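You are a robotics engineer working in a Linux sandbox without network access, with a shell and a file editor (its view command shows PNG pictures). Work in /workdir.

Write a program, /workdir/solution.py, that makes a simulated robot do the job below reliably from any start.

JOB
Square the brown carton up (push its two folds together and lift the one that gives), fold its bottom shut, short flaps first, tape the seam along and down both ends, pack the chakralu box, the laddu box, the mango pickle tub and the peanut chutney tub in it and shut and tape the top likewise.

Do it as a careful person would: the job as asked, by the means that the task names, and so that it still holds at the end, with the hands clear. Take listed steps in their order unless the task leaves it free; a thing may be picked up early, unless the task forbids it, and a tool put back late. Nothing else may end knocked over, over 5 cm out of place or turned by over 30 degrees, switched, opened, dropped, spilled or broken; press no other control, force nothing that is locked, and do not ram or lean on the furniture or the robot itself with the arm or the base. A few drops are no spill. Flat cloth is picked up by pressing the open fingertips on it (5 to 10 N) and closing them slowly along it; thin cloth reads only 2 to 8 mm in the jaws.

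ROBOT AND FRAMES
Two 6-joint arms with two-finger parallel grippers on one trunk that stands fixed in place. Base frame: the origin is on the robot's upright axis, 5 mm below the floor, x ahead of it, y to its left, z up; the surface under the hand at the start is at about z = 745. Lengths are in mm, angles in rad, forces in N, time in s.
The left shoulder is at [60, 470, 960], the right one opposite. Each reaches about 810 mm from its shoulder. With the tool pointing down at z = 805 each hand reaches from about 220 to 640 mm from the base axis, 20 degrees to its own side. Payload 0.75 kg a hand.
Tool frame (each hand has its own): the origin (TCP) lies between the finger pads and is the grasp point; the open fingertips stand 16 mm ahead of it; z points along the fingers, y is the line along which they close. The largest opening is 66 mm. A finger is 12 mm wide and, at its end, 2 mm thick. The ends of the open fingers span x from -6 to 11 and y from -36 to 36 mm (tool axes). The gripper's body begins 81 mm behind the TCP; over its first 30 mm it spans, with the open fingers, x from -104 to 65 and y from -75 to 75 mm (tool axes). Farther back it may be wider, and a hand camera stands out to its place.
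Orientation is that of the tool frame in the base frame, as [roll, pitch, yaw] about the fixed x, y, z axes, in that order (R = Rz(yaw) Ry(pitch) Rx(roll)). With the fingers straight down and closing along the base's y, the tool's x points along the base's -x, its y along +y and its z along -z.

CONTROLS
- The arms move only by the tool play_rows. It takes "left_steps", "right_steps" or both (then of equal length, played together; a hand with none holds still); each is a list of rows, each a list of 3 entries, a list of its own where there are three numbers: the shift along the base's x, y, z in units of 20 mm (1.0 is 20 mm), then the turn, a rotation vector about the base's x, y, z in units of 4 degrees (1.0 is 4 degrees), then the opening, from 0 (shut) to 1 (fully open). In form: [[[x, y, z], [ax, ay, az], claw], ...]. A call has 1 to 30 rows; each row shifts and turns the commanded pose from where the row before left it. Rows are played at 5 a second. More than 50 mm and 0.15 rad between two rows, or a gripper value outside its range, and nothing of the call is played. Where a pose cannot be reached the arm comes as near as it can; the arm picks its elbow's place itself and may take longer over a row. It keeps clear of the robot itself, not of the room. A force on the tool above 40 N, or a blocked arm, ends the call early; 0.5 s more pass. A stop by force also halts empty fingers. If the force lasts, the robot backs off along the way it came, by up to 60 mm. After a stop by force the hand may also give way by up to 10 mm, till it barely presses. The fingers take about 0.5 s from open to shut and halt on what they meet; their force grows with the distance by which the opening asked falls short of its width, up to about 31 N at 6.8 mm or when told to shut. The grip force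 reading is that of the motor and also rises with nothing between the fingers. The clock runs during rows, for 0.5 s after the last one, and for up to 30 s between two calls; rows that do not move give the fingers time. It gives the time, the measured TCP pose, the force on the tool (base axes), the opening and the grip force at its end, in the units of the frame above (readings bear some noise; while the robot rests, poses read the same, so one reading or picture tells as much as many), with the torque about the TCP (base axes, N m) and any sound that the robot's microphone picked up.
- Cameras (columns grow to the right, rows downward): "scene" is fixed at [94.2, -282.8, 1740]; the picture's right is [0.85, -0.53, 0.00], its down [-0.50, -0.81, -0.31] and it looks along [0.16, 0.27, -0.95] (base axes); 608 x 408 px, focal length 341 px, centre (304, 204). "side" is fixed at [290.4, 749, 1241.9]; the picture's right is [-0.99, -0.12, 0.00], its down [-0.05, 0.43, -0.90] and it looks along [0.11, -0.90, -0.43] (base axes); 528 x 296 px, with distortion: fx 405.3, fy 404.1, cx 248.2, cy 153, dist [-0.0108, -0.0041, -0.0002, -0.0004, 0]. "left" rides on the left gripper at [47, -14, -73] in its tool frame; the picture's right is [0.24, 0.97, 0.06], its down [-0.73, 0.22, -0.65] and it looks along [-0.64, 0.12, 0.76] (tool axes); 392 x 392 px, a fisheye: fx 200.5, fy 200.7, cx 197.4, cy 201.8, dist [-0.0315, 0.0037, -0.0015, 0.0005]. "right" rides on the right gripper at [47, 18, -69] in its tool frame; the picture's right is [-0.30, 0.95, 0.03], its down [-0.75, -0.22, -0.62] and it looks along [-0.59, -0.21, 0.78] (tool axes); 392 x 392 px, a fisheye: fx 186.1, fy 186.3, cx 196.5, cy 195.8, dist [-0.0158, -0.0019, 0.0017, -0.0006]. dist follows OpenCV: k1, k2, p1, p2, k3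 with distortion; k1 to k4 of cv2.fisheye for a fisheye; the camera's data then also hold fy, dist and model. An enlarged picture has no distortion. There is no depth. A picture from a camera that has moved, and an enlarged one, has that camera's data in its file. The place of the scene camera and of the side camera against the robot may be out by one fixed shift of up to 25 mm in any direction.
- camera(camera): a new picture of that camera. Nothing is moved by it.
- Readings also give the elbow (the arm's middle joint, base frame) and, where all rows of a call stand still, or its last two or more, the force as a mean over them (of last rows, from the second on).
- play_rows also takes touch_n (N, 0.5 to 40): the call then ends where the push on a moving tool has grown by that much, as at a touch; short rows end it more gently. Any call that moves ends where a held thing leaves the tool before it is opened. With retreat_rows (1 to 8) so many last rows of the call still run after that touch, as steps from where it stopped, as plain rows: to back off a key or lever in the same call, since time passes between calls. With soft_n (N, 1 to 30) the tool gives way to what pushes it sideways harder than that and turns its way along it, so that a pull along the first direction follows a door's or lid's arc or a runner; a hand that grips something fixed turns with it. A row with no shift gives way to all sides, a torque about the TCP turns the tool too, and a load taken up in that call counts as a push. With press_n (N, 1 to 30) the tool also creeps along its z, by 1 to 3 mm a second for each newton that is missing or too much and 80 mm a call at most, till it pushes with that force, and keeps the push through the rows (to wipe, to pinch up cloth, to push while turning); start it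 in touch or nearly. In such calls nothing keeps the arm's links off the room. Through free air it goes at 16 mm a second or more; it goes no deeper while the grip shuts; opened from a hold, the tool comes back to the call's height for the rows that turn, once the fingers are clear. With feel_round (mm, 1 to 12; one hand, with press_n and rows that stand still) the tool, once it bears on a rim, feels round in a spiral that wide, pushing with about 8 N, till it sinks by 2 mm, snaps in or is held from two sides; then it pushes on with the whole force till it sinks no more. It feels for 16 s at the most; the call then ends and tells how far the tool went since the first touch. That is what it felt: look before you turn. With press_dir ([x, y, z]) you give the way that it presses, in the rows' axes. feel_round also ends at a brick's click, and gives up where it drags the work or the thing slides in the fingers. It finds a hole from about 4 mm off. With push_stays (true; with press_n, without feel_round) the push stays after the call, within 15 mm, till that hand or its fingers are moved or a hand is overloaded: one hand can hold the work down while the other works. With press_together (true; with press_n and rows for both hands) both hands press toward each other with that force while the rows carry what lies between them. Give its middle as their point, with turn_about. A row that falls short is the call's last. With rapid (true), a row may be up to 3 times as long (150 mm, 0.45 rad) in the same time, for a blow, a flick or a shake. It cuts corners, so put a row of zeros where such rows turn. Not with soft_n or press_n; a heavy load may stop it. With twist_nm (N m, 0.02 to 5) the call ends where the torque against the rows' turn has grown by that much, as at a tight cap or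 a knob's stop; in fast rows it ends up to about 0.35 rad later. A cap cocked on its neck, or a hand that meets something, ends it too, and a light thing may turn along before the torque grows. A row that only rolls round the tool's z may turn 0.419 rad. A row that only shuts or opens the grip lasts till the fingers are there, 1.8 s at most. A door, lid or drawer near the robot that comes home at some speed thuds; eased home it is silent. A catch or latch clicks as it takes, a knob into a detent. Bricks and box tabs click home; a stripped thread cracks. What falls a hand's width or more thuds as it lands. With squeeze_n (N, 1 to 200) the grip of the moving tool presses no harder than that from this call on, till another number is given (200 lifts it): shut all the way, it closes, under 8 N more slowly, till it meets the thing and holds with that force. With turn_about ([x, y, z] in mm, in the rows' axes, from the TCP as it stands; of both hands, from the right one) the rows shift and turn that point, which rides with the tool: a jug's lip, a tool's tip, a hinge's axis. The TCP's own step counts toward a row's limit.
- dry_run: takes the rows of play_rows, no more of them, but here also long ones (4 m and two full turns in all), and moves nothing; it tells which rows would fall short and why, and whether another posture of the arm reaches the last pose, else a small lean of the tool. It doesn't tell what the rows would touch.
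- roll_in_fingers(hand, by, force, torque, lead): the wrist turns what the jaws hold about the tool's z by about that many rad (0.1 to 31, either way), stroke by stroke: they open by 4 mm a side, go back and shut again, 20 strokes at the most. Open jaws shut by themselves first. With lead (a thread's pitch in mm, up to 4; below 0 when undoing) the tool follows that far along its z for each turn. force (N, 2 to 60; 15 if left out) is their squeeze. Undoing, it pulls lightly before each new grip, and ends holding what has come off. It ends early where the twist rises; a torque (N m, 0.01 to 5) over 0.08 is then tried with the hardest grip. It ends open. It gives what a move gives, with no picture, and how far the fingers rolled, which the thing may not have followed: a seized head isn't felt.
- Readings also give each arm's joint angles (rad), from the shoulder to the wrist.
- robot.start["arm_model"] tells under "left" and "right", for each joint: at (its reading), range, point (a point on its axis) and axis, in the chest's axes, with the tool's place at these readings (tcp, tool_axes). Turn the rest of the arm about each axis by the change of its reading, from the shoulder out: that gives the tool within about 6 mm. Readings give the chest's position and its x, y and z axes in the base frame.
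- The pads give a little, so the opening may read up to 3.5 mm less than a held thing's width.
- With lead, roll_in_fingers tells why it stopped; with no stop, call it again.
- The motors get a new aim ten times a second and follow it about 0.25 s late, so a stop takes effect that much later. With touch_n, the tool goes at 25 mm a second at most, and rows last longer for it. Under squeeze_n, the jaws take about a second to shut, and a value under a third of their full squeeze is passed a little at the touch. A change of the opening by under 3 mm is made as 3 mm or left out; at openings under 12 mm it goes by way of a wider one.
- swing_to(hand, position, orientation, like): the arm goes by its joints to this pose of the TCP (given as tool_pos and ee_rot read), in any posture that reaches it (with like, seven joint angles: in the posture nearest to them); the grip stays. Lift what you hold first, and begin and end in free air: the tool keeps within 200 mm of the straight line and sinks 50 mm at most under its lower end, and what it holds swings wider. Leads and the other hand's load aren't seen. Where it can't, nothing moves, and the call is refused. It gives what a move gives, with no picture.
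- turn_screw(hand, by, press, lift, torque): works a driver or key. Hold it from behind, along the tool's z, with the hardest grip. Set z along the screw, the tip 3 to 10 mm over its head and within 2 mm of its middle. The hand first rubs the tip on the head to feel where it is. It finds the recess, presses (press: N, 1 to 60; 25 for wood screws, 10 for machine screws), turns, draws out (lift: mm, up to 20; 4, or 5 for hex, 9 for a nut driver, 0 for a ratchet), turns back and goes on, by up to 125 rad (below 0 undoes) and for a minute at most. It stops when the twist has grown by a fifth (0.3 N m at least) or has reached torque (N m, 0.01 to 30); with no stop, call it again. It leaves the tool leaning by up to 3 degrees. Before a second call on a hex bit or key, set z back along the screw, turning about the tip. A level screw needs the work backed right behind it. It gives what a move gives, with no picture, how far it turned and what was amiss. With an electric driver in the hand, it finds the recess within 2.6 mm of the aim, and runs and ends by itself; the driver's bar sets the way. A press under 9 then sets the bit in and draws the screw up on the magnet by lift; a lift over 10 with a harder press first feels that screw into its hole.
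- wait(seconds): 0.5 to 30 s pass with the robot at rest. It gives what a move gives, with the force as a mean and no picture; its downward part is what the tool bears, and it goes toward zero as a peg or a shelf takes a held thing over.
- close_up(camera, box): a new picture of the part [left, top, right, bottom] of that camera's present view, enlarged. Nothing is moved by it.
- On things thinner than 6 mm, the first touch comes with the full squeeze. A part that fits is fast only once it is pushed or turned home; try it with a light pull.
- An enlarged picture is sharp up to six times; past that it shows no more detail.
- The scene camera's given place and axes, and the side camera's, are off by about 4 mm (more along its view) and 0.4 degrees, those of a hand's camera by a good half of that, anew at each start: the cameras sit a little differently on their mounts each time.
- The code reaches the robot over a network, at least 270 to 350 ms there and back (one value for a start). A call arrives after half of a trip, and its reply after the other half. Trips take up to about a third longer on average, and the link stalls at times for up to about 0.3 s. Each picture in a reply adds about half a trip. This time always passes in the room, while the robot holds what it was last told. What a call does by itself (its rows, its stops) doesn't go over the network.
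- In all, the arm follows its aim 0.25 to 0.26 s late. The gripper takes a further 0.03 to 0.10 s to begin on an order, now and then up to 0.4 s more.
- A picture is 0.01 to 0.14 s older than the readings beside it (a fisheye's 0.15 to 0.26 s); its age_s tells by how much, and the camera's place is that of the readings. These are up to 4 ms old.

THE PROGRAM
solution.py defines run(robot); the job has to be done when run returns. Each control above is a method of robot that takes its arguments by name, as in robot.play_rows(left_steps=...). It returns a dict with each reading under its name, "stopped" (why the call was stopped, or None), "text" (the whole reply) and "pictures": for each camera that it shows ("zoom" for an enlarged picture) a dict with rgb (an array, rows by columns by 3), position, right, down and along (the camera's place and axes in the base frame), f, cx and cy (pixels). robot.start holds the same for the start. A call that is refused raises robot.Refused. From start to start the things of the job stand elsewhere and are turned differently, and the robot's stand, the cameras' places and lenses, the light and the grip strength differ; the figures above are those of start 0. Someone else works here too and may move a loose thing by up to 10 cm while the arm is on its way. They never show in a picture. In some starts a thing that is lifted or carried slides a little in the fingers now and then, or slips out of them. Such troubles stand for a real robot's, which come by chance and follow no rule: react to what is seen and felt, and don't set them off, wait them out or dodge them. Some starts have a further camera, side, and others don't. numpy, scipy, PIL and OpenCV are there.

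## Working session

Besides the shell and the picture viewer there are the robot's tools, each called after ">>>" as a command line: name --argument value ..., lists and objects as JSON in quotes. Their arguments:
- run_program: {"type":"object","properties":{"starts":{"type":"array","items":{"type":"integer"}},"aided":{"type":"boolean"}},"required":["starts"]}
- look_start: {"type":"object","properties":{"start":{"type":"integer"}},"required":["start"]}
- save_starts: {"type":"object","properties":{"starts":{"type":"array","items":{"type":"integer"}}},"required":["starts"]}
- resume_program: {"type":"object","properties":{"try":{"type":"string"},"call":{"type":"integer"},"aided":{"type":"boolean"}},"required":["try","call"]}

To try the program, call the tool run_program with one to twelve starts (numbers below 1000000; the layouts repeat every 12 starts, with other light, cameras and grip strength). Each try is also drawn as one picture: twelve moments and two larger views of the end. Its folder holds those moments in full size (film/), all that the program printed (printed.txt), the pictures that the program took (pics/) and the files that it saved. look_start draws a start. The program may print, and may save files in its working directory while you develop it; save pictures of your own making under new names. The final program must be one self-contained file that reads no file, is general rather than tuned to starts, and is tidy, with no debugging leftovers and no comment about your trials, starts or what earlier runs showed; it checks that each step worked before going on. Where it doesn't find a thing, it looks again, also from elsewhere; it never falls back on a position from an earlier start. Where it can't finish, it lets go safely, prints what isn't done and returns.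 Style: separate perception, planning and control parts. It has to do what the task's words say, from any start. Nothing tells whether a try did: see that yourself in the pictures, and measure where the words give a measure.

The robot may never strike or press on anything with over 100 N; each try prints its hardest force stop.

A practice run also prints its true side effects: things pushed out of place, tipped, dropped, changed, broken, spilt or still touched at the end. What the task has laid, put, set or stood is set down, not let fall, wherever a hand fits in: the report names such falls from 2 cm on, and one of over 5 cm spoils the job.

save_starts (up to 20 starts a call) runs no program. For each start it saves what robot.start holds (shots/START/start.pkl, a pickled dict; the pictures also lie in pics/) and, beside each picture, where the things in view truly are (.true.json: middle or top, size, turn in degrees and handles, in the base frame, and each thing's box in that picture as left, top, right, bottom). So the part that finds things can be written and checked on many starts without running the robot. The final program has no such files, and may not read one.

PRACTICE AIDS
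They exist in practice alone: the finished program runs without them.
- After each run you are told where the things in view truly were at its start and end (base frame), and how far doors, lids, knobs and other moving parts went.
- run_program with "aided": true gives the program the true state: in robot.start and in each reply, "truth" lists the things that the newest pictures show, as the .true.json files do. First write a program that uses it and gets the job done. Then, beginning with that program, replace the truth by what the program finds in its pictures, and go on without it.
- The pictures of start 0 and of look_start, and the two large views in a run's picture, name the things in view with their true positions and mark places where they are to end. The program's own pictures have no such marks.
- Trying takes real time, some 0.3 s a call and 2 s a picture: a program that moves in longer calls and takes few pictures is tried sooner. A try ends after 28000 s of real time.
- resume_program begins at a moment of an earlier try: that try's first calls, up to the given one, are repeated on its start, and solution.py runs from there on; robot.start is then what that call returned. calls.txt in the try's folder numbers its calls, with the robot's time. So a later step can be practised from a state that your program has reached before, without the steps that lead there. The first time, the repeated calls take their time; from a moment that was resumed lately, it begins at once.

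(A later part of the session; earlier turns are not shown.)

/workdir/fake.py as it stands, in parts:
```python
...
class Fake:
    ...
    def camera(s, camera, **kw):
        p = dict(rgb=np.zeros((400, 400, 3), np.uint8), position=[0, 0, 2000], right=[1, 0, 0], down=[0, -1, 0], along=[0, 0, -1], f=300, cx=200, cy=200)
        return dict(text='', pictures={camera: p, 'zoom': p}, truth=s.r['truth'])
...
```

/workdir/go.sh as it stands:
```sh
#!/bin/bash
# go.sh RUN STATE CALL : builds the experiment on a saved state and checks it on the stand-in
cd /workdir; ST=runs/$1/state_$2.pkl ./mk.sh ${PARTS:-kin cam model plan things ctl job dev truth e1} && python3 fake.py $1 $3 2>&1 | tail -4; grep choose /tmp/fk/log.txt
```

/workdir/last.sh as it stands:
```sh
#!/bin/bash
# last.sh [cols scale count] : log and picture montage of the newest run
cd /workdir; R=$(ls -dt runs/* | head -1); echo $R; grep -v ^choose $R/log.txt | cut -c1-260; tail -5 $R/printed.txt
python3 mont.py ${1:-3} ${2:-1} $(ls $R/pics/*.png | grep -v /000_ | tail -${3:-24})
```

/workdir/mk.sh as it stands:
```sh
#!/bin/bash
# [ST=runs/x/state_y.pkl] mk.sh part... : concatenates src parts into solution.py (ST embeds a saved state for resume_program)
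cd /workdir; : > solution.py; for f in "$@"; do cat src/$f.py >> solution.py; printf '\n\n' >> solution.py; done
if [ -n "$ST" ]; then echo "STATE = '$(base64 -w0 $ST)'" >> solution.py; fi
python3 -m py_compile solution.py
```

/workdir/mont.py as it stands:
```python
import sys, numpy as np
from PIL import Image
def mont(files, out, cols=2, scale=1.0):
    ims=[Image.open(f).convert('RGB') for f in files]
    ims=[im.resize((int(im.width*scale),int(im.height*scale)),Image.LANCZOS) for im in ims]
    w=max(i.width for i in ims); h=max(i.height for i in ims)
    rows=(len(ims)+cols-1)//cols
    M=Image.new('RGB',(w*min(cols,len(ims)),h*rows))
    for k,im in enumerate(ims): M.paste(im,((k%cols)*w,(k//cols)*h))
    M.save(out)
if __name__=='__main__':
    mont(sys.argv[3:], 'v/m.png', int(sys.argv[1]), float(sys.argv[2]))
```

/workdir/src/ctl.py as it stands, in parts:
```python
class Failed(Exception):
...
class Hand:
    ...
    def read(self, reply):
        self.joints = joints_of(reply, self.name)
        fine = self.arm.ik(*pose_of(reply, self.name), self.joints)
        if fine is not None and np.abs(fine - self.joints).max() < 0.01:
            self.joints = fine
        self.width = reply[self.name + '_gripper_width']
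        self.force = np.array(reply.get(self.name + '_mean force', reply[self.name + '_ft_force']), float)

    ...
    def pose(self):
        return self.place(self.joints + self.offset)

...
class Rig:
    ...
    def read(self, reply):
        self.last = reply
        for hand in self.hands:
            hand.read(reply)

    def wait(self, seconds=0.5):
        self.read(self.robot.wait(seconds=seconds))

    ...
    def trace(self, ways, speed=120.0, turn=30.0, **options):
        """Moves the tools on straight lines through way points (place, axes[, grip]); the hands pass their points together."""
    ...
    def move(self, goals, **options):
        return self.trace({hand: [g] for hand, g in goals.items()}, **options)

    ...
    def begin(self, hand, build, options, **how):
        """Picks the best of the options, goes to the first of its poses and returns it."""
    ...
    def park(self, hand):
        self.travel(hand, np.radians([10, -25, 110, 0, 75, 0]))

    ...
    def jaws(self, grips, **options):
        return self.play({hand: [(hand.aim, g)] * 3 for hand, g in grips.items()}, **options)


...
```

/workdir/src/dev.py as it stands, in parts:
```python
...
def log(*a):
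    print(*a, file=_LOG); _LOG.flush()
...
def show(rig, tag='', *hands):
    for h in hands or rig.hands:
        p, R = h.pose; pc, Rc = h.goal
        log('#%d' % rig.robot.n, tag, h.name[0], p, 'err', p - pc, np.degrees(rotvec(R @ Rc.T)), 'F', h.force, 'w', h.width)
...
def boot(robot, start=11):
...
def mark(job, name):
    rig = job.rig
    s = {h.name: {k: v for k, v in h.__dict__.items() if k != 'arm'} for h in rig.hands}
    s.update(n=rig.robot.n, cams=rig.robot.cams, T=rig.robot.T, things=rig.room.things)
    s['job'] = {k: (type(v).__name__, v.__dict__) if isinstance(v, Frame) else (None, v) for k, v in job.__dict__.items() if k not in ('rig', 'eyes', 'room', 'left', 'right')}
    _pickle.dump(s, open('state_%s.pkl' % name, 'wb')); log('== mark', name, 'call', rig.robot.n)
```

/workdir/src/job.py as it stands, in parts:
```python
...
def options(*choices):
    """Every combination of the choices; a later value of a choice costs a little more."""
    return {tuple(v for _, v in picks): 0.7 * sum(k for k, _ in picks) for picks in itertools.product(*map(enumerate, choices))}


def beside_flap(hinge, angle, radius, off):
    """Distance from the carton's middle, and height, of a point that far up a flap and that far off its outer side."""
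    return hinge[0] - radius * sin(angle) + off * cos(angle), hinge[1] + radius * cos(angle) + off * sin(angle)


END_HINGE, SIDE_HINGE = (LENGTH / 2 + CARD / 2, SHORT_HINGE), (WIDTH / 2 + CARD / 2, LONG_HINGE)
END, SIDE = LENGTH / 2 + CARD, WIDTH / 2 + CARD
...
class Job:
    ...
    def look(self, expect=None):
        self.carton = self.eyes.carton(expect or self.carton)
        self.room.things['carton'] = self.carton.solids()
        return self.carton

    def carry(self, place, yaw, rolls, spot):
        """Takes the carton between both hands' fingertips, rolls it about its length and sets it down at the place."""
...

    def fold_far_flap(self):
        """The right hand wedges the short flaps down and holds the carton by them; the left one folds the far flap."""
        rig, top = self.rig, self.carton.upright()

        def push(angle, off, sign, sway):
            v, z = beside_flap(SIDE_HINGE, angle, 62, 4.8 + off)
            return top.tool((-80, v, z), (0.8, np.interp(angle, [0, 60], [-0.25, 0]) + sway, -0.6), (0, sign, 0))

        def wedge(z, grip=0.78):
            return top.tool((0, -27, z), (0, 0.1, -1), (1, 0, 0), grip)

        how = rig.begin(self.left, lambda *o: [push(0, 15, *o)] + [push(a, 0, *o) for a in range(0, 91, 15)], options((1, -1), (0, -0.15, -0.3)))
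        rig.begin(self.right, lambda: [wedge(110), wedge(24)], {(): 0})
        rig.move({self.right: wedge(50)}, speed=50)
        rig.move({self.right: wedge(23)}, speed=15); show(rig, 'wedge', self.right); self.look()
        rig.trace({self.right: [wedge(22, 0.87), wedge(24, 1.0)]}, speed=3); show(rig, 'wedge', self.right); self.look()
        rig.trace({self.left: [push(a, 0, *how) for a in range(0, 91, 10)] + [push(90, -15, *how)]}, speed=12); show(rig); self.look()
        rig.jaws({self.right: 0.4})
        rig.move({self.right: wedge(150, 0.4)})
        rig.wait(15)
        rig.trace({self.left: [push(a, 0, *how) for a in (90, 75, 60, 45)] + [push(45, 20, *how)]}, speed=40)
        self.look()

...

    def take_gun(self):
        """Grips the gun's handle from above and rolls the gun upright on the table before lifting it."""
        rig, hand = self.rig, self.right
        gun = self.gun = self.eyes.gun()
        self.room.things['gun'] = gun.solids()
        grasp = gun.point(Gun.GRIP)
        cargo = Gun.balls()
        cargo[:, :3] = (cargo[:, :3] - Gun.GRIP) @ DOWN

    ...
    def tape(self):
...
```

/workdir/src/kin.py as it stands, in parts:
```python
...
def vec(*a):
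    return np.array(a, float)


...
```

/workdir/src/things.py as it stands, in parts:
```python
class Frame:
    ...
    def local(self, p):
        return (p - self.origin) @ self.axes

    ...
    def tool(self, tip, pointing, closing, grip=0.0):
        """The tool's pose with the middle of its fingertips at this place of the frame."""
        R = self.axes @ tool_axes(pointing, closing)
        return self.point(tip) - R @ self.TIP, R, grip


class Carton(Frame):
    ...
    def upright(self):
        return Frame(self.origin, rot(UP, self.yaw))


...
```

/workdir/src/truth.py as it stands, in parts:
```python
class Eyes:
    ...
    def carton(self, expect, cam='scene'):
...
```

>>> resume_program --try "020_start11" --call 20 --aided true

```text
start 11: the program ran to its end; ended at 267 s after 57 calls; force stops 0; side effects: none; picture: runs/050_start11/film.png
truly, at the start (base frame, mm): brown carton middle [446.0, 51.0, 744.0], turned -79.0 degrees; chakralu box middle [569.0, 262.0, 762.0], turned -157.0 degrees; brown carton inside top [402.0, 43.0, 820.0], turned -79.0 degrees; laddu box middle [435.0, 315.0, 760.0], turned -155.0 degrees; mango pickle tub middle [531.0, -264.0, 761.0], turned -56.0 degrees; peanut chutney tub middle [350.0, -313.0, 761.0], turned -83.0 degrees; brown carton back bottom flap middle [386.0, -113.0, 753.0], turned to 0.0 degrees (shut 90.0, open 0.0); brown carton back wall middle [474.0, -96.0, 753.0], turned to 178.0 degrees (shut 90.0, open 0.0); brown carton left bottom flap middle [356.0, 70.0, 750.0], turned to 0.0 degrees (shut 90.0, open 0.0); brown carton front bottom flap middle [359.0, 35.0, 744.0], turned to 0.0 degrees (shut 90.0, open 0.0); brown carton left wall middle [440.0,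 85.0, 750.0], turned to 2.0 degrees (shut 90.0, open 0.0); brown carton back top flap middle [561.0, -80.0, 753.0], turned to 0.0 degrees (shut 90.0, open 0.0); brown carton left top flap middle [523.0, 101.0, 750.0], turned to 0.0 degrees (shut 90.0, open 0.0); brown carton front top flap middle [533.0, 67.0, 744.0], turned to 0.0 degrees (shut 90.0, open 0.0); red tape gun middle [482.0, -432.0, 771.0], turned -3.0 degrees
truly, at the end (base frame, mm): brown carton middle [369.0, -95.0, 868.0], turned -52.0 degrees; chakralu box middle [569.0, 262.0, 762.0], turned -157.0 degrees; brown carton inside top [429.0, -48.0, 913.0], turned -52.0 degrees; laddu box middle [435.0, 315.0, 760.0], turned -155.0 degrees; mango pickle tub middle [534.0, -264.0, 761.0], turned -56.0 degrees; peanut chutney tub middle [350.0, -313.0, 761.0], turned -83.0 degrees; brown carton back bottom flap middle [467.0, -21.0, 942.0], turned to 52.1 degrees (shut 90.0, open 0.0); brown carton back wall middle [491.0, -2.0, 868.0], turned to 91.0 degrees (shut 90.0, open 0.0); brown carton front bottom flap middle [392.0, -77.0, 942.0], turned to 52.9 degrees (shut 90.0, open 0.0); brown carton left bottom flap middle [384.0, 9.0, 916.0], turned to 87.8 degrees (shut 90.0, open 0.0); brown carton left wall middle [361.0, 39.0, 868.0], turned to 89.0 degrees (shut 90.0, open 0.0); brown carton back top flap middle [491.0, -3.0, 779.0], turned to 0.5 degrees (shut 90.0, open 0.0); brown carton right bottom flap middle [476.0, -106.0, 916.0], turned to 87.8 degrees (shut 90.0, open 0.0); brown carton left top flap middle [361.0, 39.0, 783.0], turned to -0.0 degrees (shut 90.0, open 0.0); brown carton right wall middle [499.0, -137.0, 868.0], turned to 89.0 degrees (shut 90.0, open 0.0); brown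 carton front top flap middle [369.0, -95.0, 779.0], turned to 1.7 degrees (shut 90.0, open 0.0)
truly, parts that move: brown carton back bottom flap turns from 90 (shut) to 0 (open) degrees: 0 at the start, 0 to 90.3 on the way, 52.1 at the end; brown carton back wall turns from 90 (shut) to 0 (open) degrees: 178 at the start, 90.4 to 178 on the way, 91 at the end; brown carton left bottom flap turns from 90 (shut) to 0 (open) degrees: 0 at the start, 0 to 122.5 on the way, 87.8 at the end; brown carton front bottom flap turns from 90 (shut) to 0 (open) degrees: 0 at the start, -0.2 to 90.3 on the way, 52.9 at the end; brown carton left wall turns from 90 (shut) to 0 (open) degrees: 2 at the start, 2 to 89.6 on the way, 89 at the end; brown carton back top flap turns from 90 (shut) to 0 (open) degrees: 0 at the start, -1.2 to 1.8 on the way, 0.5 at the end; brown carton left top flap turns from 90 (shut) to 0 (open) degrees: 0 at the start, 0 to 0 on the way, -0 at the end; brown carton front top flap turns from 90 (shut) to 0 (open) degrees: 0 at the start, -0.3 to 4.3 on the way, 1.7 at the end
```

```bash
cd /workdir && ./last.sh 4 0.6 12
```

```text
runs/050_start11
#21 carton [459.6  -8.4 820.5] az -79.0 up [-0.0, 1.0, 0.0] skew 87 [[0, 0, 0, 0], [0, 0, 0, 0]] n 11
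#33 carton [409.9 -53.7 867.9] az -59.3 up [0.0, 0.0, 1.0] skew 88 [[0, 0, 0, 0], [0, 0, 0, 0]] n 11
== mark stand call 33
#42 carton [410.  -55.4 868.1] az -58.8 up [-0.0, 0.0, 1.0] skew 90 [[0, 128, 0, 122], [1, 0, 0, 0]] n 11
#44 carton [410.1 -55.8 868.1] az -58.7 up [-0.0, 0.0, 1.0] skew 89 [[0, 77, 0, 74], [1, 0, 0, 0]] n 11
== mark short call 44
#51 wedge r [384.9 -72.2 916.1] err [ 1.3 -0.2  9.3] [ 0.5 -0.5 -0.1] F [ 2.   0.2 10.8] w 46.2
#52 carton [411. -55. 868.] az -58.7 up [-0.0, 0.0, 1.0] skew 89 [[0, 87, 0, 83], [0, 0, 1, 0]] n 11
#53 wedge r [385.4 -71.6 916.9] err [1.8 0.4 9.1] [ 0.6 -0.5  0.1] F [-1.6 -3.5  3.1] w 46.6
#54 carton [411.6 -54.8 868.1] az -58.7 up [-0.0, 0.0, 1.0] skew 89 [[0, 86, 0, 82], [0, 0, 1, 0]] n 11
#56  l [381.6  26.8 936.1] err [ 2.1 -5.  16.5] [-1.6 -0.7  0.4] F [ 4.2 -2.8 12.6] w 0.0
#56  r [381.6 -71.  916.4] err [-2.   1.   8.6] [ 0.2 -0.1  0.7] F [-3.  -2.5 -2. ] w 50.7
#57 carton [407.5 -56.3 869.8] az -57.9 up [0.02, -0.0, 1.0] skew 88 [[0, 90, 90, 90], [2, 0, -1, 0]] n 11
#62 carton [407.6 -57.7 868.1] az -58.4 up [0.0, 0.0, 1.0] skew 88 [[0, 88, 52, 86], [1, 0, -1, 0]] n 11
== mark far call 62
#67  l [459.4  45.1 924.7] err [7.6 5.3 2.9] [ 0.2 -0.3  1.3] F [16.5 -5.   0.6] w 0.0
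#67  r [317.4 -60.  966.4] err [-2.2 -0.2  1.5] [ 0.2  0.1 -0.2] F [-10.1 -12.4  -1. ] w 65.9
#68 carton [418.6 -53.2 872.1] az -56.4 up [-0.0, -0.05, 1.0] skew 88 [[6, 88, 52, 86], [1, 0, 0, 0]] n 11
#70  l [469.3  53.1 925.8] err [17.5 13.3  4. ] [ 0.3 -0.6  2.8] F [19.2  0.6  0. ] w 0.0
#70  r [348.7 -40.2 970.2] err [-3.2 -0.3  3.5] [ 0.2  0.6 -0.8] F [-13.6 -18.3   0.1] w 65.9
#71 carton [430.2 -49.1 875.9] az -54.8 up [0.0, -0.11, 0.99] skew 89 [[42, 88, 52, 87], [1, 0, 1, 0]] n 11
#73  l [462.7  47.  926.2] err [10.9  7.2  4.4] [ 0.2 -0.6  1.8] F [15.3 -3.3 -0.1] w 0.0
#73  r [364.2 -30.1 937.3] err [ 2.3  3.7 15.7] [ 1.2 -1.4  0.7] F [-4.   1.5 15.6] w 65.9
#74 carton [427.8 -49.2 868. ] az -51.9 up [0.0, 0.0, 1.0] skew 89 [[90, 90, 52, 90], [4, 0, 1, 0]] n 11
#77 carton [429.8 -48.9 868. ] az -51.9 up [0.0, -0.0, 1.0] skew 89 [[53, 88, 52, 88], [2, 0, 0, 0]] n 11
== mark tent call 77
```

```bash
cd /workdir && cat > src/e1.py <<'E'
def run(robot):
    robot, rig, job = boot(robot)
    job.look()
    job.carry(vec(405, -55), -62, (0,), (0, 10)); mark(job, 'tent')
    rig.park(job.left)
    job.take_gun(); mark(job, 'armed')
    job.tape(); mark(job, 'taped')
E
./go.sh 050_start11 tent 77
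```

```text
                  ~~~~~~~~~~~~~~~~^^^^^^^^^^^^^^^^^^^^^^^^^^^^^^^^^^^^^^^^^^^^^^^^^^^^^^^^^^^^^^^^^^^^^^^^^^^^^^^^^^^^^
  File "solution.py", line 337, in choose
    raise Failed('the %s hand cannot reach %s' % (hand.name, np.round(poses[-1][0])))
Failed: the right hand cannot reach [ 476. -187.  880.]
choose left (0, 0.3, 0.2) gap 19 ease 0.35 [ 57.  24. 133.   6. -50.  -3.] [ 50.  24. 134. -15. -51.   6.]
```

```bash
cd /workdir && python3 - <<'E'
import re
s=open('src/job.py').read()
a=s.index('    def fold_far_flap'); b=s.index('    def take_gun')
new='''    def long_flap_push(self, top, side):
        """Poses of the left hand's shut fingers on the outside of the near (-1) or far (1) flap."""
        def push(angle, off, sign, sway):
            v, z = beside_flap(SIDE_HINGE, angle, 62, 4.8 + off)
            return top.tool((-75, side * v, z), (0.8, side * np.interp(angle, [0, 60], [-0.25 - sway, -sway]), -0.6), (0, sign, 0))

        how = self.rig.begin(self.left, lambda *o: [push(0, 15, *o)] + [push(a, 0, *o) for a in range(0, 91, 15)], options((1, -1), (0, 0.15, 0.3)))
        return lambda angle, off=0: push(angle, off, *how)

    def fold_near_flap(self):
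        """The right hand wedges the short flaps down and holds the carton by them; the left one folds the near flap."""
        rig, top = self.rig, self.carton.upright()

        def wedge(z, grip=0.78):
            return top.tool((0, 27, z), (0, 0.12, -1), (sign, 0, 0), grip)

        push = self.long_flap_push(top, -1)
        for sign in (-1,):
            rig.begin(self.right, lambda: [wedge(110), wedge(24)], {(): 0})
        rig.move({self.right: wedge(50)}, speed=50); show(rig, 'wedge', self.right)
        for z in (36, 28, 20, 12):
            rig.move({self.right: wedge(z)}, speed=15); show(rig, 'wedge', self.right); self.look()
        z = top.local(self.right.pose[0])[2] - 16
        rig.trace({self.right: [wedge(z - 6, 0.87), wedge(z - 4, 1.0)]}, speed=3); show(rig, 'wedge', self.right); self.look()
        rig.trace({self.left: [push(a) for a in range(0, 41, 10)]}, speed=12); show(rig); self.look()
        rig.trace({self.left: [push(a) for a in range(50, 91, 10)] + [push(90, -15)]}, speed=12); show(rig); self.look()
        rig.jaws({self.right: 0.4})
        rig.move({self.right: wedge(150, 0.4)})
        rig.wait(15)
        rig.trace({self.left: [push(a) for a in (90, 75, 60, 45)] + [push(45, 20)]}, speed=40)
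        self.look()

    def fold_far_flap(self):
        """The right hand braces the near wall; the left one folds the far flap."""
        rig, top = self.rig, self.carton.upright()

        def brace(gap, sign):
            return top.tool((-60, -SIDE - 2 - gap, 40), (0, 1, -0.4), (sign, 0, 0), 1.0)

        held = rig.begin(self.right, lambda *o: [brace(20, *o), brace(0, *o)], options((1, -1)))
        push = self.long_flap_push(top, 1)
        rig.move({self.right: brace(0, *held), self.left: push(0)}, speed=30)
        rig.trace({self.left: [push(a) for a in range(10, 31, 10)]}, speed=8); show(rig); self.look()
        rig.trace({self.left: [push(a) for a in range(40, 61, 10)]}, speed=8); show(rig); self.look()
        rig.trace({self.left: [push(a) for a in range(70, 91, 10)] + [push(90, -15)]}, speed=8); show(rig); self.look()
        rig.wait(15)
        rig.trace({self.left: [push(a) for a in (90, 75, 60, 45)] + [push(45, 25)], self.right: [brace(20, *held)]}, speed=30)
        self.look()

'''
open('src/job.py','w').write(s[:a]+new+s[b:])
E
cat > src/e1.py <<'E'
def run(robot):
    robot, rig, job = boot(robot)
    job.fold_near_flap(); mark(job, 'near')
    job.fold_far_flap(); mark(job, 'tent')
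E
./go.sh 050_start11 short 44
```

```text
           ~~~~~~~~~~^^^^^^^^^^^^^^^^^^^^^^^^^^^^^^^^^^^^^^^^^^^^^^^^^^^^^
  File "solution.py", line 578, in trace
    raise Failed('the %s hand cannot reach %s' % (hand.name, np.round(end[0])))
Failed: the right hand cannot reach [ 434.  -41. 1034.]
choose left (-1, 0.3) gap 15 ease 0.35 [  82.   22.   93.  -68.   51. -103.] [ 66.  19. 108. -86.  22. -90.]
choose right () gap 37 ease -0.07 [50. 46. 31. -2. 97. 18.] [50. 44. 52. -2. 78. 19.]
```

```bash
cd /workdir && python3 - <<'E'
s=open('src/job.py').read()
a=s.index('    def long_flap_push'); b=s.index('    def take_gun')
new='''    def fold_far_flap(self):
        """The right hand wedges the short flaps down and holds the carton by them; the left one folds the far flap."""
        rig, top = self.rig, self.carton.upright()

        def push(angle, off, sign, sway):
            v, z = beside_flap(SIDE_HINGE, angle, 62, 4.8 + off)
            return top.tool((-80, v, z), (0.8, np.interp(angle, [0, 60], [-0.25, 0]) + sway, -0.6), (0, sign, 0))

        def wedge(z, grip=0.78):
            return top.tool((0, -27, z), (0, 0.1, -1), (1, 0, 0), grip)

        how = rig.begin(self.left, lambda *o: [push(0, 15, *o)] + [push(a, 0, *o) for a in range(0, 91, 15)], options((1, -1), (0, -0.15, -0.3)))
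        rig.begin(self.right, lambda: [wedge(110), wedge(24)], {(): 0})
        rig.move({self.right: wedge(60)}, speed=50); show(rig, 'wedge', self.right)
        for z in (44, 36, 28, 20, 12, 4):
            rig.move({self.right: wedge(z)}, speed=15); show(rig, 'wedge', self.right); self.look()
        self.eyes.carton(self.carton, 'side'); rig.robot.camera(camera='right'); rig.robot.camera(camera='left')
        z = top.local(self.right.pose[0])[2] - 16
        rig.trace({self.right: [wedge(z - 8, 0.87), wedge(z - 6, 1.0)]}, speed=3); show(rig, 'wedge', self.right); self.look()
        rig.trace({self.left: [push(a, 0, *how) for a in range(0, 41, 10)]}, speed=12); show(rig); self.look()
        rig.trace({self.left: [push(a, 0, *how) for a in range(50, 91, 10)] + [push(90, -15, *how)]}, speed=12); show(rig); self.look()
        rig.jaws({self.right: 0.4})
        rig.move({self.right: wedge(150, 0.4)})
        rig.wait(15)
        rig.trace({self.left: [push(a, 0, *how) for a in (90, 75, 60, 45)] + [push(45, 20, *how)]}, speed=40)
        self.look()

    def fold_near_flap(self):
        """The left hand braces the far wall; the right one folds the near flap."""
        rig, top = self.rig, self.carton.upright()

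        def push(angle, off, sign, u):
            v, z = beside_flap(SIDE_HINGE, angle, np.interp(angle, [10, 45], [35, 62]), 6.8 + off)
            return top.tool((u, -v, z), (-0.05, 0.6, -0.8), (sign, 0, 0), 1.0)

        def brace(gap, sign, sway):
            return top.tool((-50, SIDE + 3 + gap, 43), (0.72, sway, -0.55), (0, sign, 0))

        how = rig.begin(self.right, lambda *o: [push(0, 15, *o)] + [push(a, 0, *o) for a in range(0, 91, 15)], options((1, -1), (-50,)))
        held = rig.begin(self.left, lambda *o: [brace(20, *o), brace(-1, *o)], options((1, -1), (-0.45, -0.35)))
        rig.move({self.left: brace(0, *held), self.right: push(0, 0, *how)}, speed=30)
        gap = 0.0
        for angle, off in [(a, 0) for a in range(10, 91, 10)] + [(90, -15)]:
            gap = np.clip(gap - (self.left.pose[0] - brace(0, *held)[0]) @ top.axes[:, 1], -25, 3)
            rig.move({self.right: push(angle, off, *how), self.left: brace(gap, *held)}, speed=8); log(angle, gap); show(rig); self.look()
        rig.wait(15)
        rig.trace({self.right: [push(a, 0, *how) for a in (90, 75, 60, 45)] + [push(45, 25, *how)], self.left: [brace(20, *held)]}, speed=30)
        self.look()

'''
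open('src/job.py','w').write(s[:a]+new+s[b:])
E
cat > src/e1.py <<'E'
def run(robot):
    robot, rig, job = boot(robot)
    job.fold_far_flap(); mark(job, 'far')
    job.fold_near_flap(); mark(job, 'tent')
E
./go.sh 050_start11 short 44
```

```text
0.5 s
fake ok
choose left (1, -0.3) gap 15 ease 0.35 [ 29.  26.  85.  65.  58. -77.] [ 43.  20. 105.  80.  29. -89.]
choose right () gap 30 ease 0.27 [  52.   29.   61.   -2.   85. -160.] [  52.   31.   73.   -2.   70. -159.]
choose right (1, -50) gap 16 ease 0.35 [  68.    5.  110.  -32.   37. -123.] [  61.   19.   95.  -27.   34. -133.]
choose left (1, -0.45) gap 16 ease 0.35 [ 31.  35.  83.  69.  51. -82.] [ 33.  33.  86.  70.  49. -83.]
```

>>> resume_program --try "050_start11" --call 44 --aided true

```text
start 11: the program ran to its end; ended at 326 s after 65 calls; force stops 3, the hardest at 40 N; side effects: parcel back is still touched; parcel front bottom is still touched; picture: runs/051_start11/film.png
truly, at the start (base frame, mm): brown carton middle [446.0, 51.0, 744.0], turned -79.0 degrees; chakralu box middle [569.0, 262.0, 762.0], turned -157.0 degrees; brown carton inside top [402.0, 43.0, 820.0], turned -79.0 degrees; laddu box middle [435.0, 315.0, 760.0], turned -155.0 degrees; mango pickle tub middle [531.0, -264.0, 761.0], turned -56.0 degrees; peanut chutney tub middle [350.0, -313.0, 761.0], turned -83.0 degrees; brown carton back bottom flap middle [386.0, -113.0, 753.0], turned to 0.0 degrees (shut 90.0, open 0.0); brown carton back wall middle [474.0, -96.0, 753.0], turned to 178.0 degrees (shut 90.0, open 0.0); brown carton left bottom flap middle [356.0, 70.0, 750.0], turned to 0.0 degrees (shut 90.0, open 0.0); brown carton front bottom flap middle [359.0, 35.0, 744.0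], turned to 0.0 degrees (shut 90.0, open 0.0); brown carton left wall middle [440.0, 85.0, 750.0], turned to 2.0 degrees (shut 90.0, open 0.0); brown carton back top flap middle [561.0, -80.0, 753.0], turned to 0.0 degrees (shut 90.0, open 0.0); brown carton left top flap middle [523.0, 101.0, 750.0], turned to 0.0 degrees (shut 90.0, open 0.0); brown carton front top flap middle [533.0, 67.0, 744.0], turned to 0.0 degrees (shut 90.0, open 0.0); red tape gun middle [482.0, -432.0, 771.0], turned -3.0 degrees
truly, at the end (base frame, mm): brown carton middle [362.0, -130.0, 898.0], turned -25.0 degrees; chakralu box middle [569.0, 262.0, 762.0], turned -157.0 degrees; brown carton inside top [400.0, -59.0, 936.0], turned -25.0 degrees; laddu box middle [435.0, 315.0, 760.0], turned -155.0 degrees; mango pickle tub middle [534.0, -264.0, 761.0], turned -56.0 degrees; peanut chutney tub middle [350.0, -313.0, 761.0], turned -83.0 degrees; brown carton back bottom flap middle [440.0, 10.0, 973.0], turned to 1.4 degrees (shut 90.0, open 0.0); brown carton back wall middle [429.0, 8.0, 885.0], turned to 91.5 degrees (shut 90.0, open 0.0); brown carton left bottom flap middle [334.0, -28.0, 962.0], turned to 65.4 degrees (shut 90.0, open 0.0); brown carton front bottom flap middle [375.0, -126.0, 986.0], turned to 3.0 degrees (shut 90.0, open 0.0); brown carton left wall middle [295.0, -14.0, 903.0], turned to 88.5 degrees (shut 90.0, open 0.0); brown carton back top flap middle [417.0, 4.0, 797.0], turned to 1.2 degrees (shut 90.0, open 0.0); brown carton right bottom flap middle [473.0, -91.0, 943.0], turned to 68.5 degrees (shut 90.0, open 0.0); brown carton left top flap middle [283.0, -16.0, 819.0], turned to -1.4 degrees (shut 90.0, open 0.0); brown carton right wall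 middle [496.0, -108.0, 879.0], turned to 88.5 degrees (shut 90.0, open 0.0); brown carton front top flap middle [350.0, -133.0, 810.0], turned to -0.7 degrees (shut 90.0, open 0.0)
truly, parts that move: brown carton back bottom flap turns from 90 (shut) to 0 (open) degrees: 0 at the start, 0 to 6.5 on the way, 1.4 at the end; brown carton back wall turns from 90 (shut) to 0 (open) degrees: 178 at the start, 89.9 to 178 on the way, 91.5 at the end; brown carton left bottom flap turns from 90 (shut) to 0 (open) degrees: 0 at the start, 0 to 122.5 on the way, 65.4 at the end; brown carton front bottom flap turns from 90 (shut) to 0 (open) degrees: 0 at the start, -1.9 to 6.7 on the way, 3 at the end; brown carton left wall turns from 90 (shut) to 0 (open) degrees: 2 at the start, 2 to 90.2 on the way, 88.5 at the end; brown carton back top flap turns from 90 (shut) to 0 (open) degrees: 0 at the start, -2.9 to 10.6 on the way, 1.2 at the end; brown carton left top flap turns from 90 (shut) to 0 (open) degrees: 0 at the start, -1.5 to 0 on the way, -1.4 at the end; brown carton front top flap turns from 90 (shut) to 0 (open) degrees: 0 at the start, -3.4 to 2.6 on the way, -0.7 at the end
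```

```bash
cd /workdir && ./last.sh 3 1 30 ; R=$(ls -dt runs/* | head -1); python3 mont.py 4 1 $(ls $R/pics/*.png | grep -v /000_ | sed -n '6,9p')
```

```text
runs/051_start11
#50 wedge r [383.7 -72.9 947.3] err [ 0.2 -0.9  3.5] [ 0.  -0.1 -0. ] F [1.4 1.1 4.6] w 51.1
#51 wedge r [383.8 -72.4 931.1] err [ 0.2 -0.4  3.3] [ 0.1 -0.  -0.1] F [1.9 1.6 4.3] w 51.1
#52 carton [410.1 -55.8 868.1] az -58.7 up [0.0, 0.0, 1.0] skew 89 [[0, 77, 0, 74], [1, 0, 0, 0]] n 11
#53 wedge r [384.3 -72.3 926. ] err [ 0.8 -0.4  6.2] [ 0.2 -0.3 -0.1] F [1.3 0.5 8.2] w 50.0
#54 carton [410.4 -55.5 868.1] az -58.6 up [-0.0, 0.0, 1.0] skew 89 [[0, 79, 0, 76], [1, 0, 0, 0]] n 11
#55 wedge r [384.6 -72.2 920.6] err [ 1.1 -0.3  8.8] [ 0.6 -0.5  0.1] F [1.1 0.1 9.2] w 47.7
#56 carton [411.  -55.2 868.1] az -58.6 up [0.0, 0.0, 1.0] skew 89 [[0, 83, 0, 80], [0, 0, 1, 0]] n 11
#57 wedge r [385.4 -71.9 915.7] err [ 1.8  0.1 11.9] [ 0.6 -0.8  0. ] F [ 3.2  2.1 14.2] w 46.2
#58 carton [411.4 -54.9 868. ] az -58.7 up [-0.0, -0.0, 1.0] skew 89 [[0, 87, 0, 84], [0, 0, 1, 0]] n 11
#59 wedge r [387.6 -70.6 915. ] err [ 4.1  1.4 19.2] [ 1.3 -1.4 -0.3] F [ 7.1  5.5 23.4] w 46.2
#60 carton [413.  -53.5 868.1] az -58.7 up [0.0, 0.0, 1.0] skew 89 [[-1, 88, 0, 84], [-2, 0, 1, 0]] n 11
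#61 wedge r [389.3 -69.6 914.9] err [ 5.8  2.4 27.1] [ 2.1 -2.  -0.8] F [ 8.6  7.9 31.3] w 46.2
#62 carton [414.9 -52.3 868. ] az -58.7 up [-0.0, -0.0, 1.0] skew 90 [[-2, 88, 0, 84], [-3, 0, 2, 0]] n 11
#63 carton [414.9 -52.3 868. ] az -58.7 up [-0.0, 0.0, 1.0] skew 90 [[-2, 88, 0, 84], [-3, 0, 2, 0]] n 11
#67 wedge r [388.  -68.9 941.6] err [ 4.5  3.1 33. ] [ 2.8 -2.4 -0. ] F [-1.7 -3.8 10.3] w 61.0
#68 carton [413.9 -53.  868. ] az -58.7 up [-0.0, 0.0, 1.0] skew 89 [[-2, 68, 0, 63], [-2, 0, 1, 0]] n 11
#69  l [428.6  64.9 992.7] err [25.9 19.3 12.5] [-0.5 -1.7  3.4] F [20.   7.4  3.6] w 0.0
#69  r [384.7 -70.7 941.1] err [ 1.2  1.3 32.5] [ 2.2 -1.7 -0.2] F [-4.8 -5.7 12.8] w 60.7
#70 carton [410.3 -54.  868. ] az -58.0 up [-0.0, 0.0, 1.0] skew 90 [[-2, 68, 6, 63], [1, 0, -1, 0]] n 11
#72  l [434.4  64.7 955.4] err [54.9 32.8 35.7] [-2.7 -2.9  7.4] F [19.9 22.5 22.8] w 0.0
#72  r [383.  -71.6 940.7] err [-0.5  0.4 32.1] [ 1.7 -1.4  0.4] F [-6.2 -7.6 15. ] w 60.7
#73 carton [408.4 -55.  868. ] az -57.8 up [0.0, 0.0, 1.0] skew 90 [[-2, 68, 6, 63], [3, 0, -3, 0]] n 11
#78 carton [364.9 -76.3 868. ] az -38.1 up [0.0, -0.0, 1.0] skew 88 [[-1, 68, 1, 64], [2, 0, -1, 0]] n 11
== mark far call 78
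10 0.2775031019396729
#83  l [374.9  30.6 922. ] err [ 2.1 -0.   0.2] [0.1 0.2 0.5] F [-5.1  8.8  1.4] w 0.0
#83  r [ 274.4 -114.6  968.5] err [ 0.7 -1.9  0. ] [-0.4  0.1 -0.2] F [-7.6 -9.7 -2.1] w 65.9
#84 carton [370.1 -74.6 869.1] az -36.5 up [-0.0, -0.01, 1.0] skew 88 [[2, 68, 1, 64], [1, 0, 0, 0]] n 11
20 -1.2875413073755488
#85  l [378.3  33.1 921.9] err [6.5 3.6 0.1] [0.2 0.2 1.2] F [-3.6 13.4  3.3] w 0.0
#85  r [ 278.6 -107.   975.3] err [-0.5 -1.1 -0. ] [-0.3  0.1 -0.2] F [ -9.8 -13.6  -1. ] w 65.9
#86 carton [375.6 -74.6 871.6] az -36.5 up [0.0, -0.05, 1.0] skew 90 [[6, 68, 1, 64], [1, 0, 0, 0]] n 11
30 -6.903908229348319
#87  l [384.8  36.1 921.3] err [16.4 11.1 -0.5] [0.5 0.2 2.8] F [-1.4 20.3  3.6] w 0.0
#87  r [ 284.2 -100.   979.1] err [-1.8 -2.9 -0.8] [-0.5  0.5 -0.4] F [-13.9 -17.8  -0.3] w 65.9
#88 carton [381.  -73.5 875.6] az -36.4 up [0.0, -0.1, 0.99] skew 90 [[6, 68, 3, 64], [1, 0, -1, 0]] n 11
40 -18.923707572192498
#89  l [393.5  39.3 920.2] err [32.6 23.7 -1.6] [0.5 0.  4.8] F [ 3.4 32.1  4.1] w 0.0
#89  r [288.6 -92.3 980. ] err [-5.4 -5.3 -1.8] [-1.3  0.3  0.6] F [-21.1 -28.6   2.7] w 65.9
#90 carton [402.  -75.8 881.9] az -27.1 up [0.0, -0.22, 0.98] skew 90 [[6, 68, 6, 64], [1, 0, 3, 0]] n 11
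50 -25.0
#91  l [398.2  43.  913.6] err [41.  32.2 -8.2] [1.  0.7 6.4] F [ 4.4 36.8  1.4] w 0.0
#91  r [304.4 -88.6 979.2] err [  3.7 -10.2   1.3] [-0.2  1.5 -2.6] F [-18.8 -32.2   7.4] w 65.9
#92 carton [410.3 -70.1 878.2] az -26.3 up [0.0, -0.21, 0.98] skew 90 [[6, 68, 6, 64], [1, 0, 11, 0]] n 11
#93 play_rows stops so far: 1, the hardest at 40 N | stopped in row 7 (right hand): the force on the tool passed its limit at 40 N (the readings are from after the stop); the commanded pose is now the measured one
60 -25.0
#93  l [405.2  49.1 911.6] err [0. 0. 0.] [0. 0. 0.] F [ 1.3  2.2 -0.7] w 0.0
#93  r [308.3 -86.  974.4] err [0. 0. 0.] [0. 0. 0.] F [-2.2 -3.9 -1.6] w 65.9
#94 carton [416.9 -67.1 882.8] az -25.5 up [0.0, -0.27, 0.96] skew 90 [[3, 68, 6, 64], [1, 0, 6, -2]] n 11
#95 play_rows stops so far: 1, the hardest at 40 N
#96 play_rows stops so far: 2, the hardest at 40 N | stopped in row 19 (left hand): the arm was blocked; the commanded pose is now the measured one
70 -25.0
#96  l [417.8  55.2 919.7] err [0. 0. 0.] [0. 0. 0.] F [1.8 1.3 0.4] w 0.0
#96  r [309.9 -75.9 969.2] err [0. 0. 0.] [0. 0. 0.] F [-2.5 -3.2 -1.8] w 65.9
#97 carton [430.6 -51.2 874. ] az -27.0 up [0.0, -0.08, 1.0] skew 89 [[4, 68, 2, 65], [1, 0, 3, -2]] n 11
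#98 play_rows stops so far: 2, the hardest at 40 N
#99 play_rows stops so far: 3, the hardest at 40 N | stopped in row 23 (left hand): the arm was blocked; the commanded pose is now the measured one
80 -25.0
#99  l [422.1  61.  924.1] err [0. 0. 0.] [0. 0. 0.] F [ 4.1 -0.2 -0.6] w 0.0
#99  r [312.4 -71.9 961.5] err [0. 0. 0.] [0. 0. 0.] F [2.8 2.3 2.1] w 65.9
#100 carton [435.3 -41.2 870.8] az -28.3 up [0.01, 0.01, 1.0] skew 89 [[3, 68, 2, 65], [1, 0, 1, -1]] n 11
#101 play_rows stops so far: 3, the hardest at 40 N
#102 play_rows stops so far: 4, the hardest at 40 N | stopped in row 23 (left hand): the force on the tool passed its limit at 40 N (the readings are from after the stop); the commanded pose is now the measured one
90 -25.0
#102  l [419.6  61.3 921.7] err [0. 0. 0.] [0. 0. 0.] F [-0.1 -0.1 -0.6] w 0.0
#102  r [311.1 -73.5 946.7] err [0. 0. 0.] [0. 0. 0.] F [-2.3 -1.  -1.7] w 65.9
#103 carton [431.6 -42.5 868.9] az -29.2 up [0.0, 0.01, 1.0] skew 89 [[2, 68, 2, 65], [1, 0, 1, -1]] n 11
#104 play_rows stops so far: 4, the hardest at 40 N
#105 play_rows stops so far: 5, the hardest at 40 N | stopped in row 21 (left hand): the force on the tool passed its limit at 40 N (the readings are from after the stop); the commanded pose is now the measured one
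90 -25.0
#105  l [421.5  60.3 923.9] err [0. 0. 0.] [0. 0. 0.] F [ 2.2 -2.8 -0.3] w 0.0
#105  r [311.7 -73.5 933.9] err [0. 0. 0.] [0. 0. 0.] F [-2.4 -4.8  0.8] w 65.9
#106 carton [431.9 -42.1 871.6] az -29.5 up [0.02, 0.02, 1.0] skew 87 [[0, 68, 0, 65], [-1, 0, 1, -1]] n 11
#107 wait stops so far: 5, the hardest at 40 N
#108 play_rows stops so far: 5, the hardest at 40 N
#109 carton [395.4 -61.2 891.4] az -25.1 up [-0.11, -0.08, 0.99] skew 88 [[3, 68, 1, 65], [-1, 0, 1, -1]] n 11
== mark tent call 109
```

View /workdir/v/m.png

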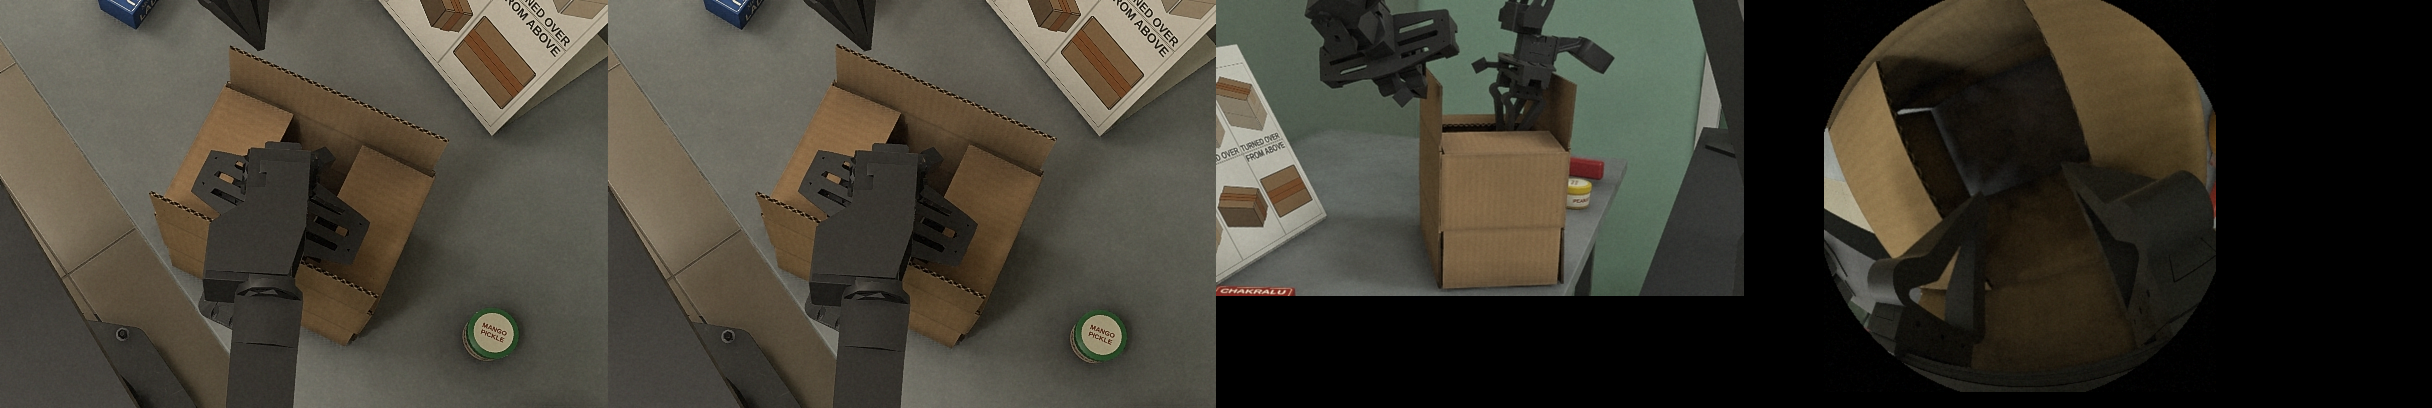

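```bash
cd /workdir
python3 - <<'E'
s=open('src/job.py').read()
a=s.index("        for z in (44, 36, 28, 20, 12, 4):"); b=s.index("        rig.trace({self.left: [push(a, 0, *how) for a in range(0, 41, 10)]}")
new='''        for z in (44, 32, 21):
            rig.move({self.right: wedge(z)}, speed=15); show(rig, 'wedge', self.right); self.look()
        rig.jaws({self.right: 1.0}); show(rig, 'wedge', self.right); self.look()
        if self.carton.flaps[0, 1::2].min() < 85: raise Failed('wedge')
'''
s=s[:a]+new+s[b:]
s=s.replace('def wedge(z, grip=0.78)','def wedge(z, grip=0.9)').replace('(0, -27, z)','(0, -29, z)')
open('src/job.py','w').write(s)
E
./go.sh 050_start11 short 44
```

```text
  File "solution.py", line 767, in fold_far_flap
    if self.carton.flaps[0, 1::2].min() < 85: raise Failed('wedge')
                                              ^^^^^^^^^^^^^^^^^^^^^
Failed: wedge
choose left (1, -0.3) gap 15 ease 0.35 [ 29.  26.  85.  65.  58. -77.] [ 43.  20. 105.  80.  29. -89.]
choose right () gap 28 ease 0.27 [  52.   28.   62.   -2.   85. -159.] [  52.   31.   74.   -2.   70. -159.]
```

>>> resume_program --try "050_start11" --call 44 --aided true

```text
start 11: the program ran to its end; ended at 280 s after 52 calls; force stops 0; side effects: none; picture: runs/052_start11/film.png
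truly, at the start (base frame, mm): brown carton middle [446.0, 51.0, 744.0], turned -79.0 degrees; chakralu box middle [569.0, 262.0, 762.0], turned -157.0 degrees; brown carton inside top [402.0, 43.0, 820.0], turned -79.0 degrees; laddu box middle [435.0, 315.0, 760.0], turned -155.0 degrees; mango pickle tub middle [531.0, -264.0, 761.0], turned -56.0 degrees; peanut chutney tub middle [350.0, -313.0, 761.0], turned -83.0 degrees; brown carton back bottom flap middle [386.0, -113.0, 753.0], turned to 0.0 degrees (shut 90.0, open 0.0); brown carton back wall middle [474.0, -96.0, 753.0], turned to 178.0 degrees (shut 90.0, open 0.0); brown carton left bottom flap middle [356.0, 70.0, 750.0], turned to 0.0 degrees (shut 90.0, open 0.0); brown carton front bottom flap middle [359.0, 35.0, 744.0], turned to 0.0 degrees (shut 90.0, open 0.0); brown carton left wall middle [440.0, 85.0, 750.0], turned to 2.0 degrees (shut 90.0, open 0.0); brown carton back top flap middle [561.0, -80.0, 753.0], turned to 0.0 degrees (shut 90.0, open 0.0); brown carton left top flap middle [523.0, 101.0, 750.0], turned to 0.0 degrees (shut 90.0, open 0.0); brown carton front top flap middle [533.0, 67.0, 744.0], turned to 0.0 degrees (shut 90.0, open 0.0); red tape gun middle [482.0, -432.0, 771.0], turned -3.0 degrees
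truly, at the end (base frame, mm): brown carton middle [358.0, -105.0, 868.0], turned -52.0 degrees; chakralu box middle [569.0, 262.0, 762.0], turned -157.0 degrees; brown carton inside top [418.0, -58.0, 913.0], turned -52.0 degrees; laddu box middle [435.0, 315.0, 760.0], turned -155.0 degrees; mango pickle tub middle [534.0, -264.0, 761.0], turned -56.0 degrees; peanut chutney tub middle [350.0, -313.0, 761.0], turned -83.0 degrees; brown carton back wall middle [480.0, -11.0, 868.0], turned to 90.4 degrees (shut 90.0, open 0.0); brown carton front bottom flap middle [382.0, -86.0, 942.0], turned to 52.9 degrees (shut 90.0, open 0.0); brown carton back bottom flap middle [456.0, -30.0, 943.0], turned to 51.9 degrees (shut 90.0, open 0.0); brown carton left bottom flap middle [373.0, 0.0, 917.0], turned to 87.4 degrees (shut 90.0, open 0.0); brown carton left wall middle [350.0, 30.0, 868.0], turned to 89.6 degrees (shut 90.0, open 0.0); brown carton back top flap middle [479.0, -12.0, 779.0], turned to 1.9 degrees (shut 90.0, open 0.0); brown carton right bottom flap middle [464.0, -116.0, 917.0], turned to 87.4 degrees (shut 90.0, open 0.0); brown carton left top flap middle [350.0, 30.0, 783.0], turned to 0.0 degrees (shut 90.0, open 0.0); brown carton right wall middle [488.0, -146.0, 868.0], turned to 89.6 degrees (shut 90.0, open 0.0); brown carton front top flap middle [358.0, -105.0, 779.0], turned to 0.7 degrees (shut 90.0, open 0.0)
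truly, parts that move: brown carton back bottom flap turns from 90 (shut) to 0 (open) degrees: 0 at the start, 0 to 90.5 on the way, 51.9 at the end; brown carton back wall turns from 90 (shut) to 0 (open) degrees: 178 at the start, 90.3 to 178 on the way, 90.4 at the end; brown carton left bottom flap turns from 90 (shut) to 0 (open) degrees: 0 at the start, 0 to 92 on the way, 87.4 at the end; brown carton front bottom flap turns from 90 (shut) to 0 (open) degrees: 0 at the start, -0.3 to 90.3 on the way, 52.9 at the end; brown carton left wall turns from 90 (shut) to 0 (open) degrees: 2 at the start, 2 to 89.7 on the way, 89.6 at the end; brown carton back top flap turns from 90 (shut) to 0 (open) degrees: 0 at the start, -1.1 to 4.4 on the way, 1.9 at the end; brown carton left top flap turns from 90 (shut) to 0 (open) degrees: 0 at the start, 0 to 0 on the way, 0 at the end; brown carton front top flap turns from 90 (shut) to 0 (open) degrees: 0 at the start, 0 to 1 on the way, 0.7 at the end
```

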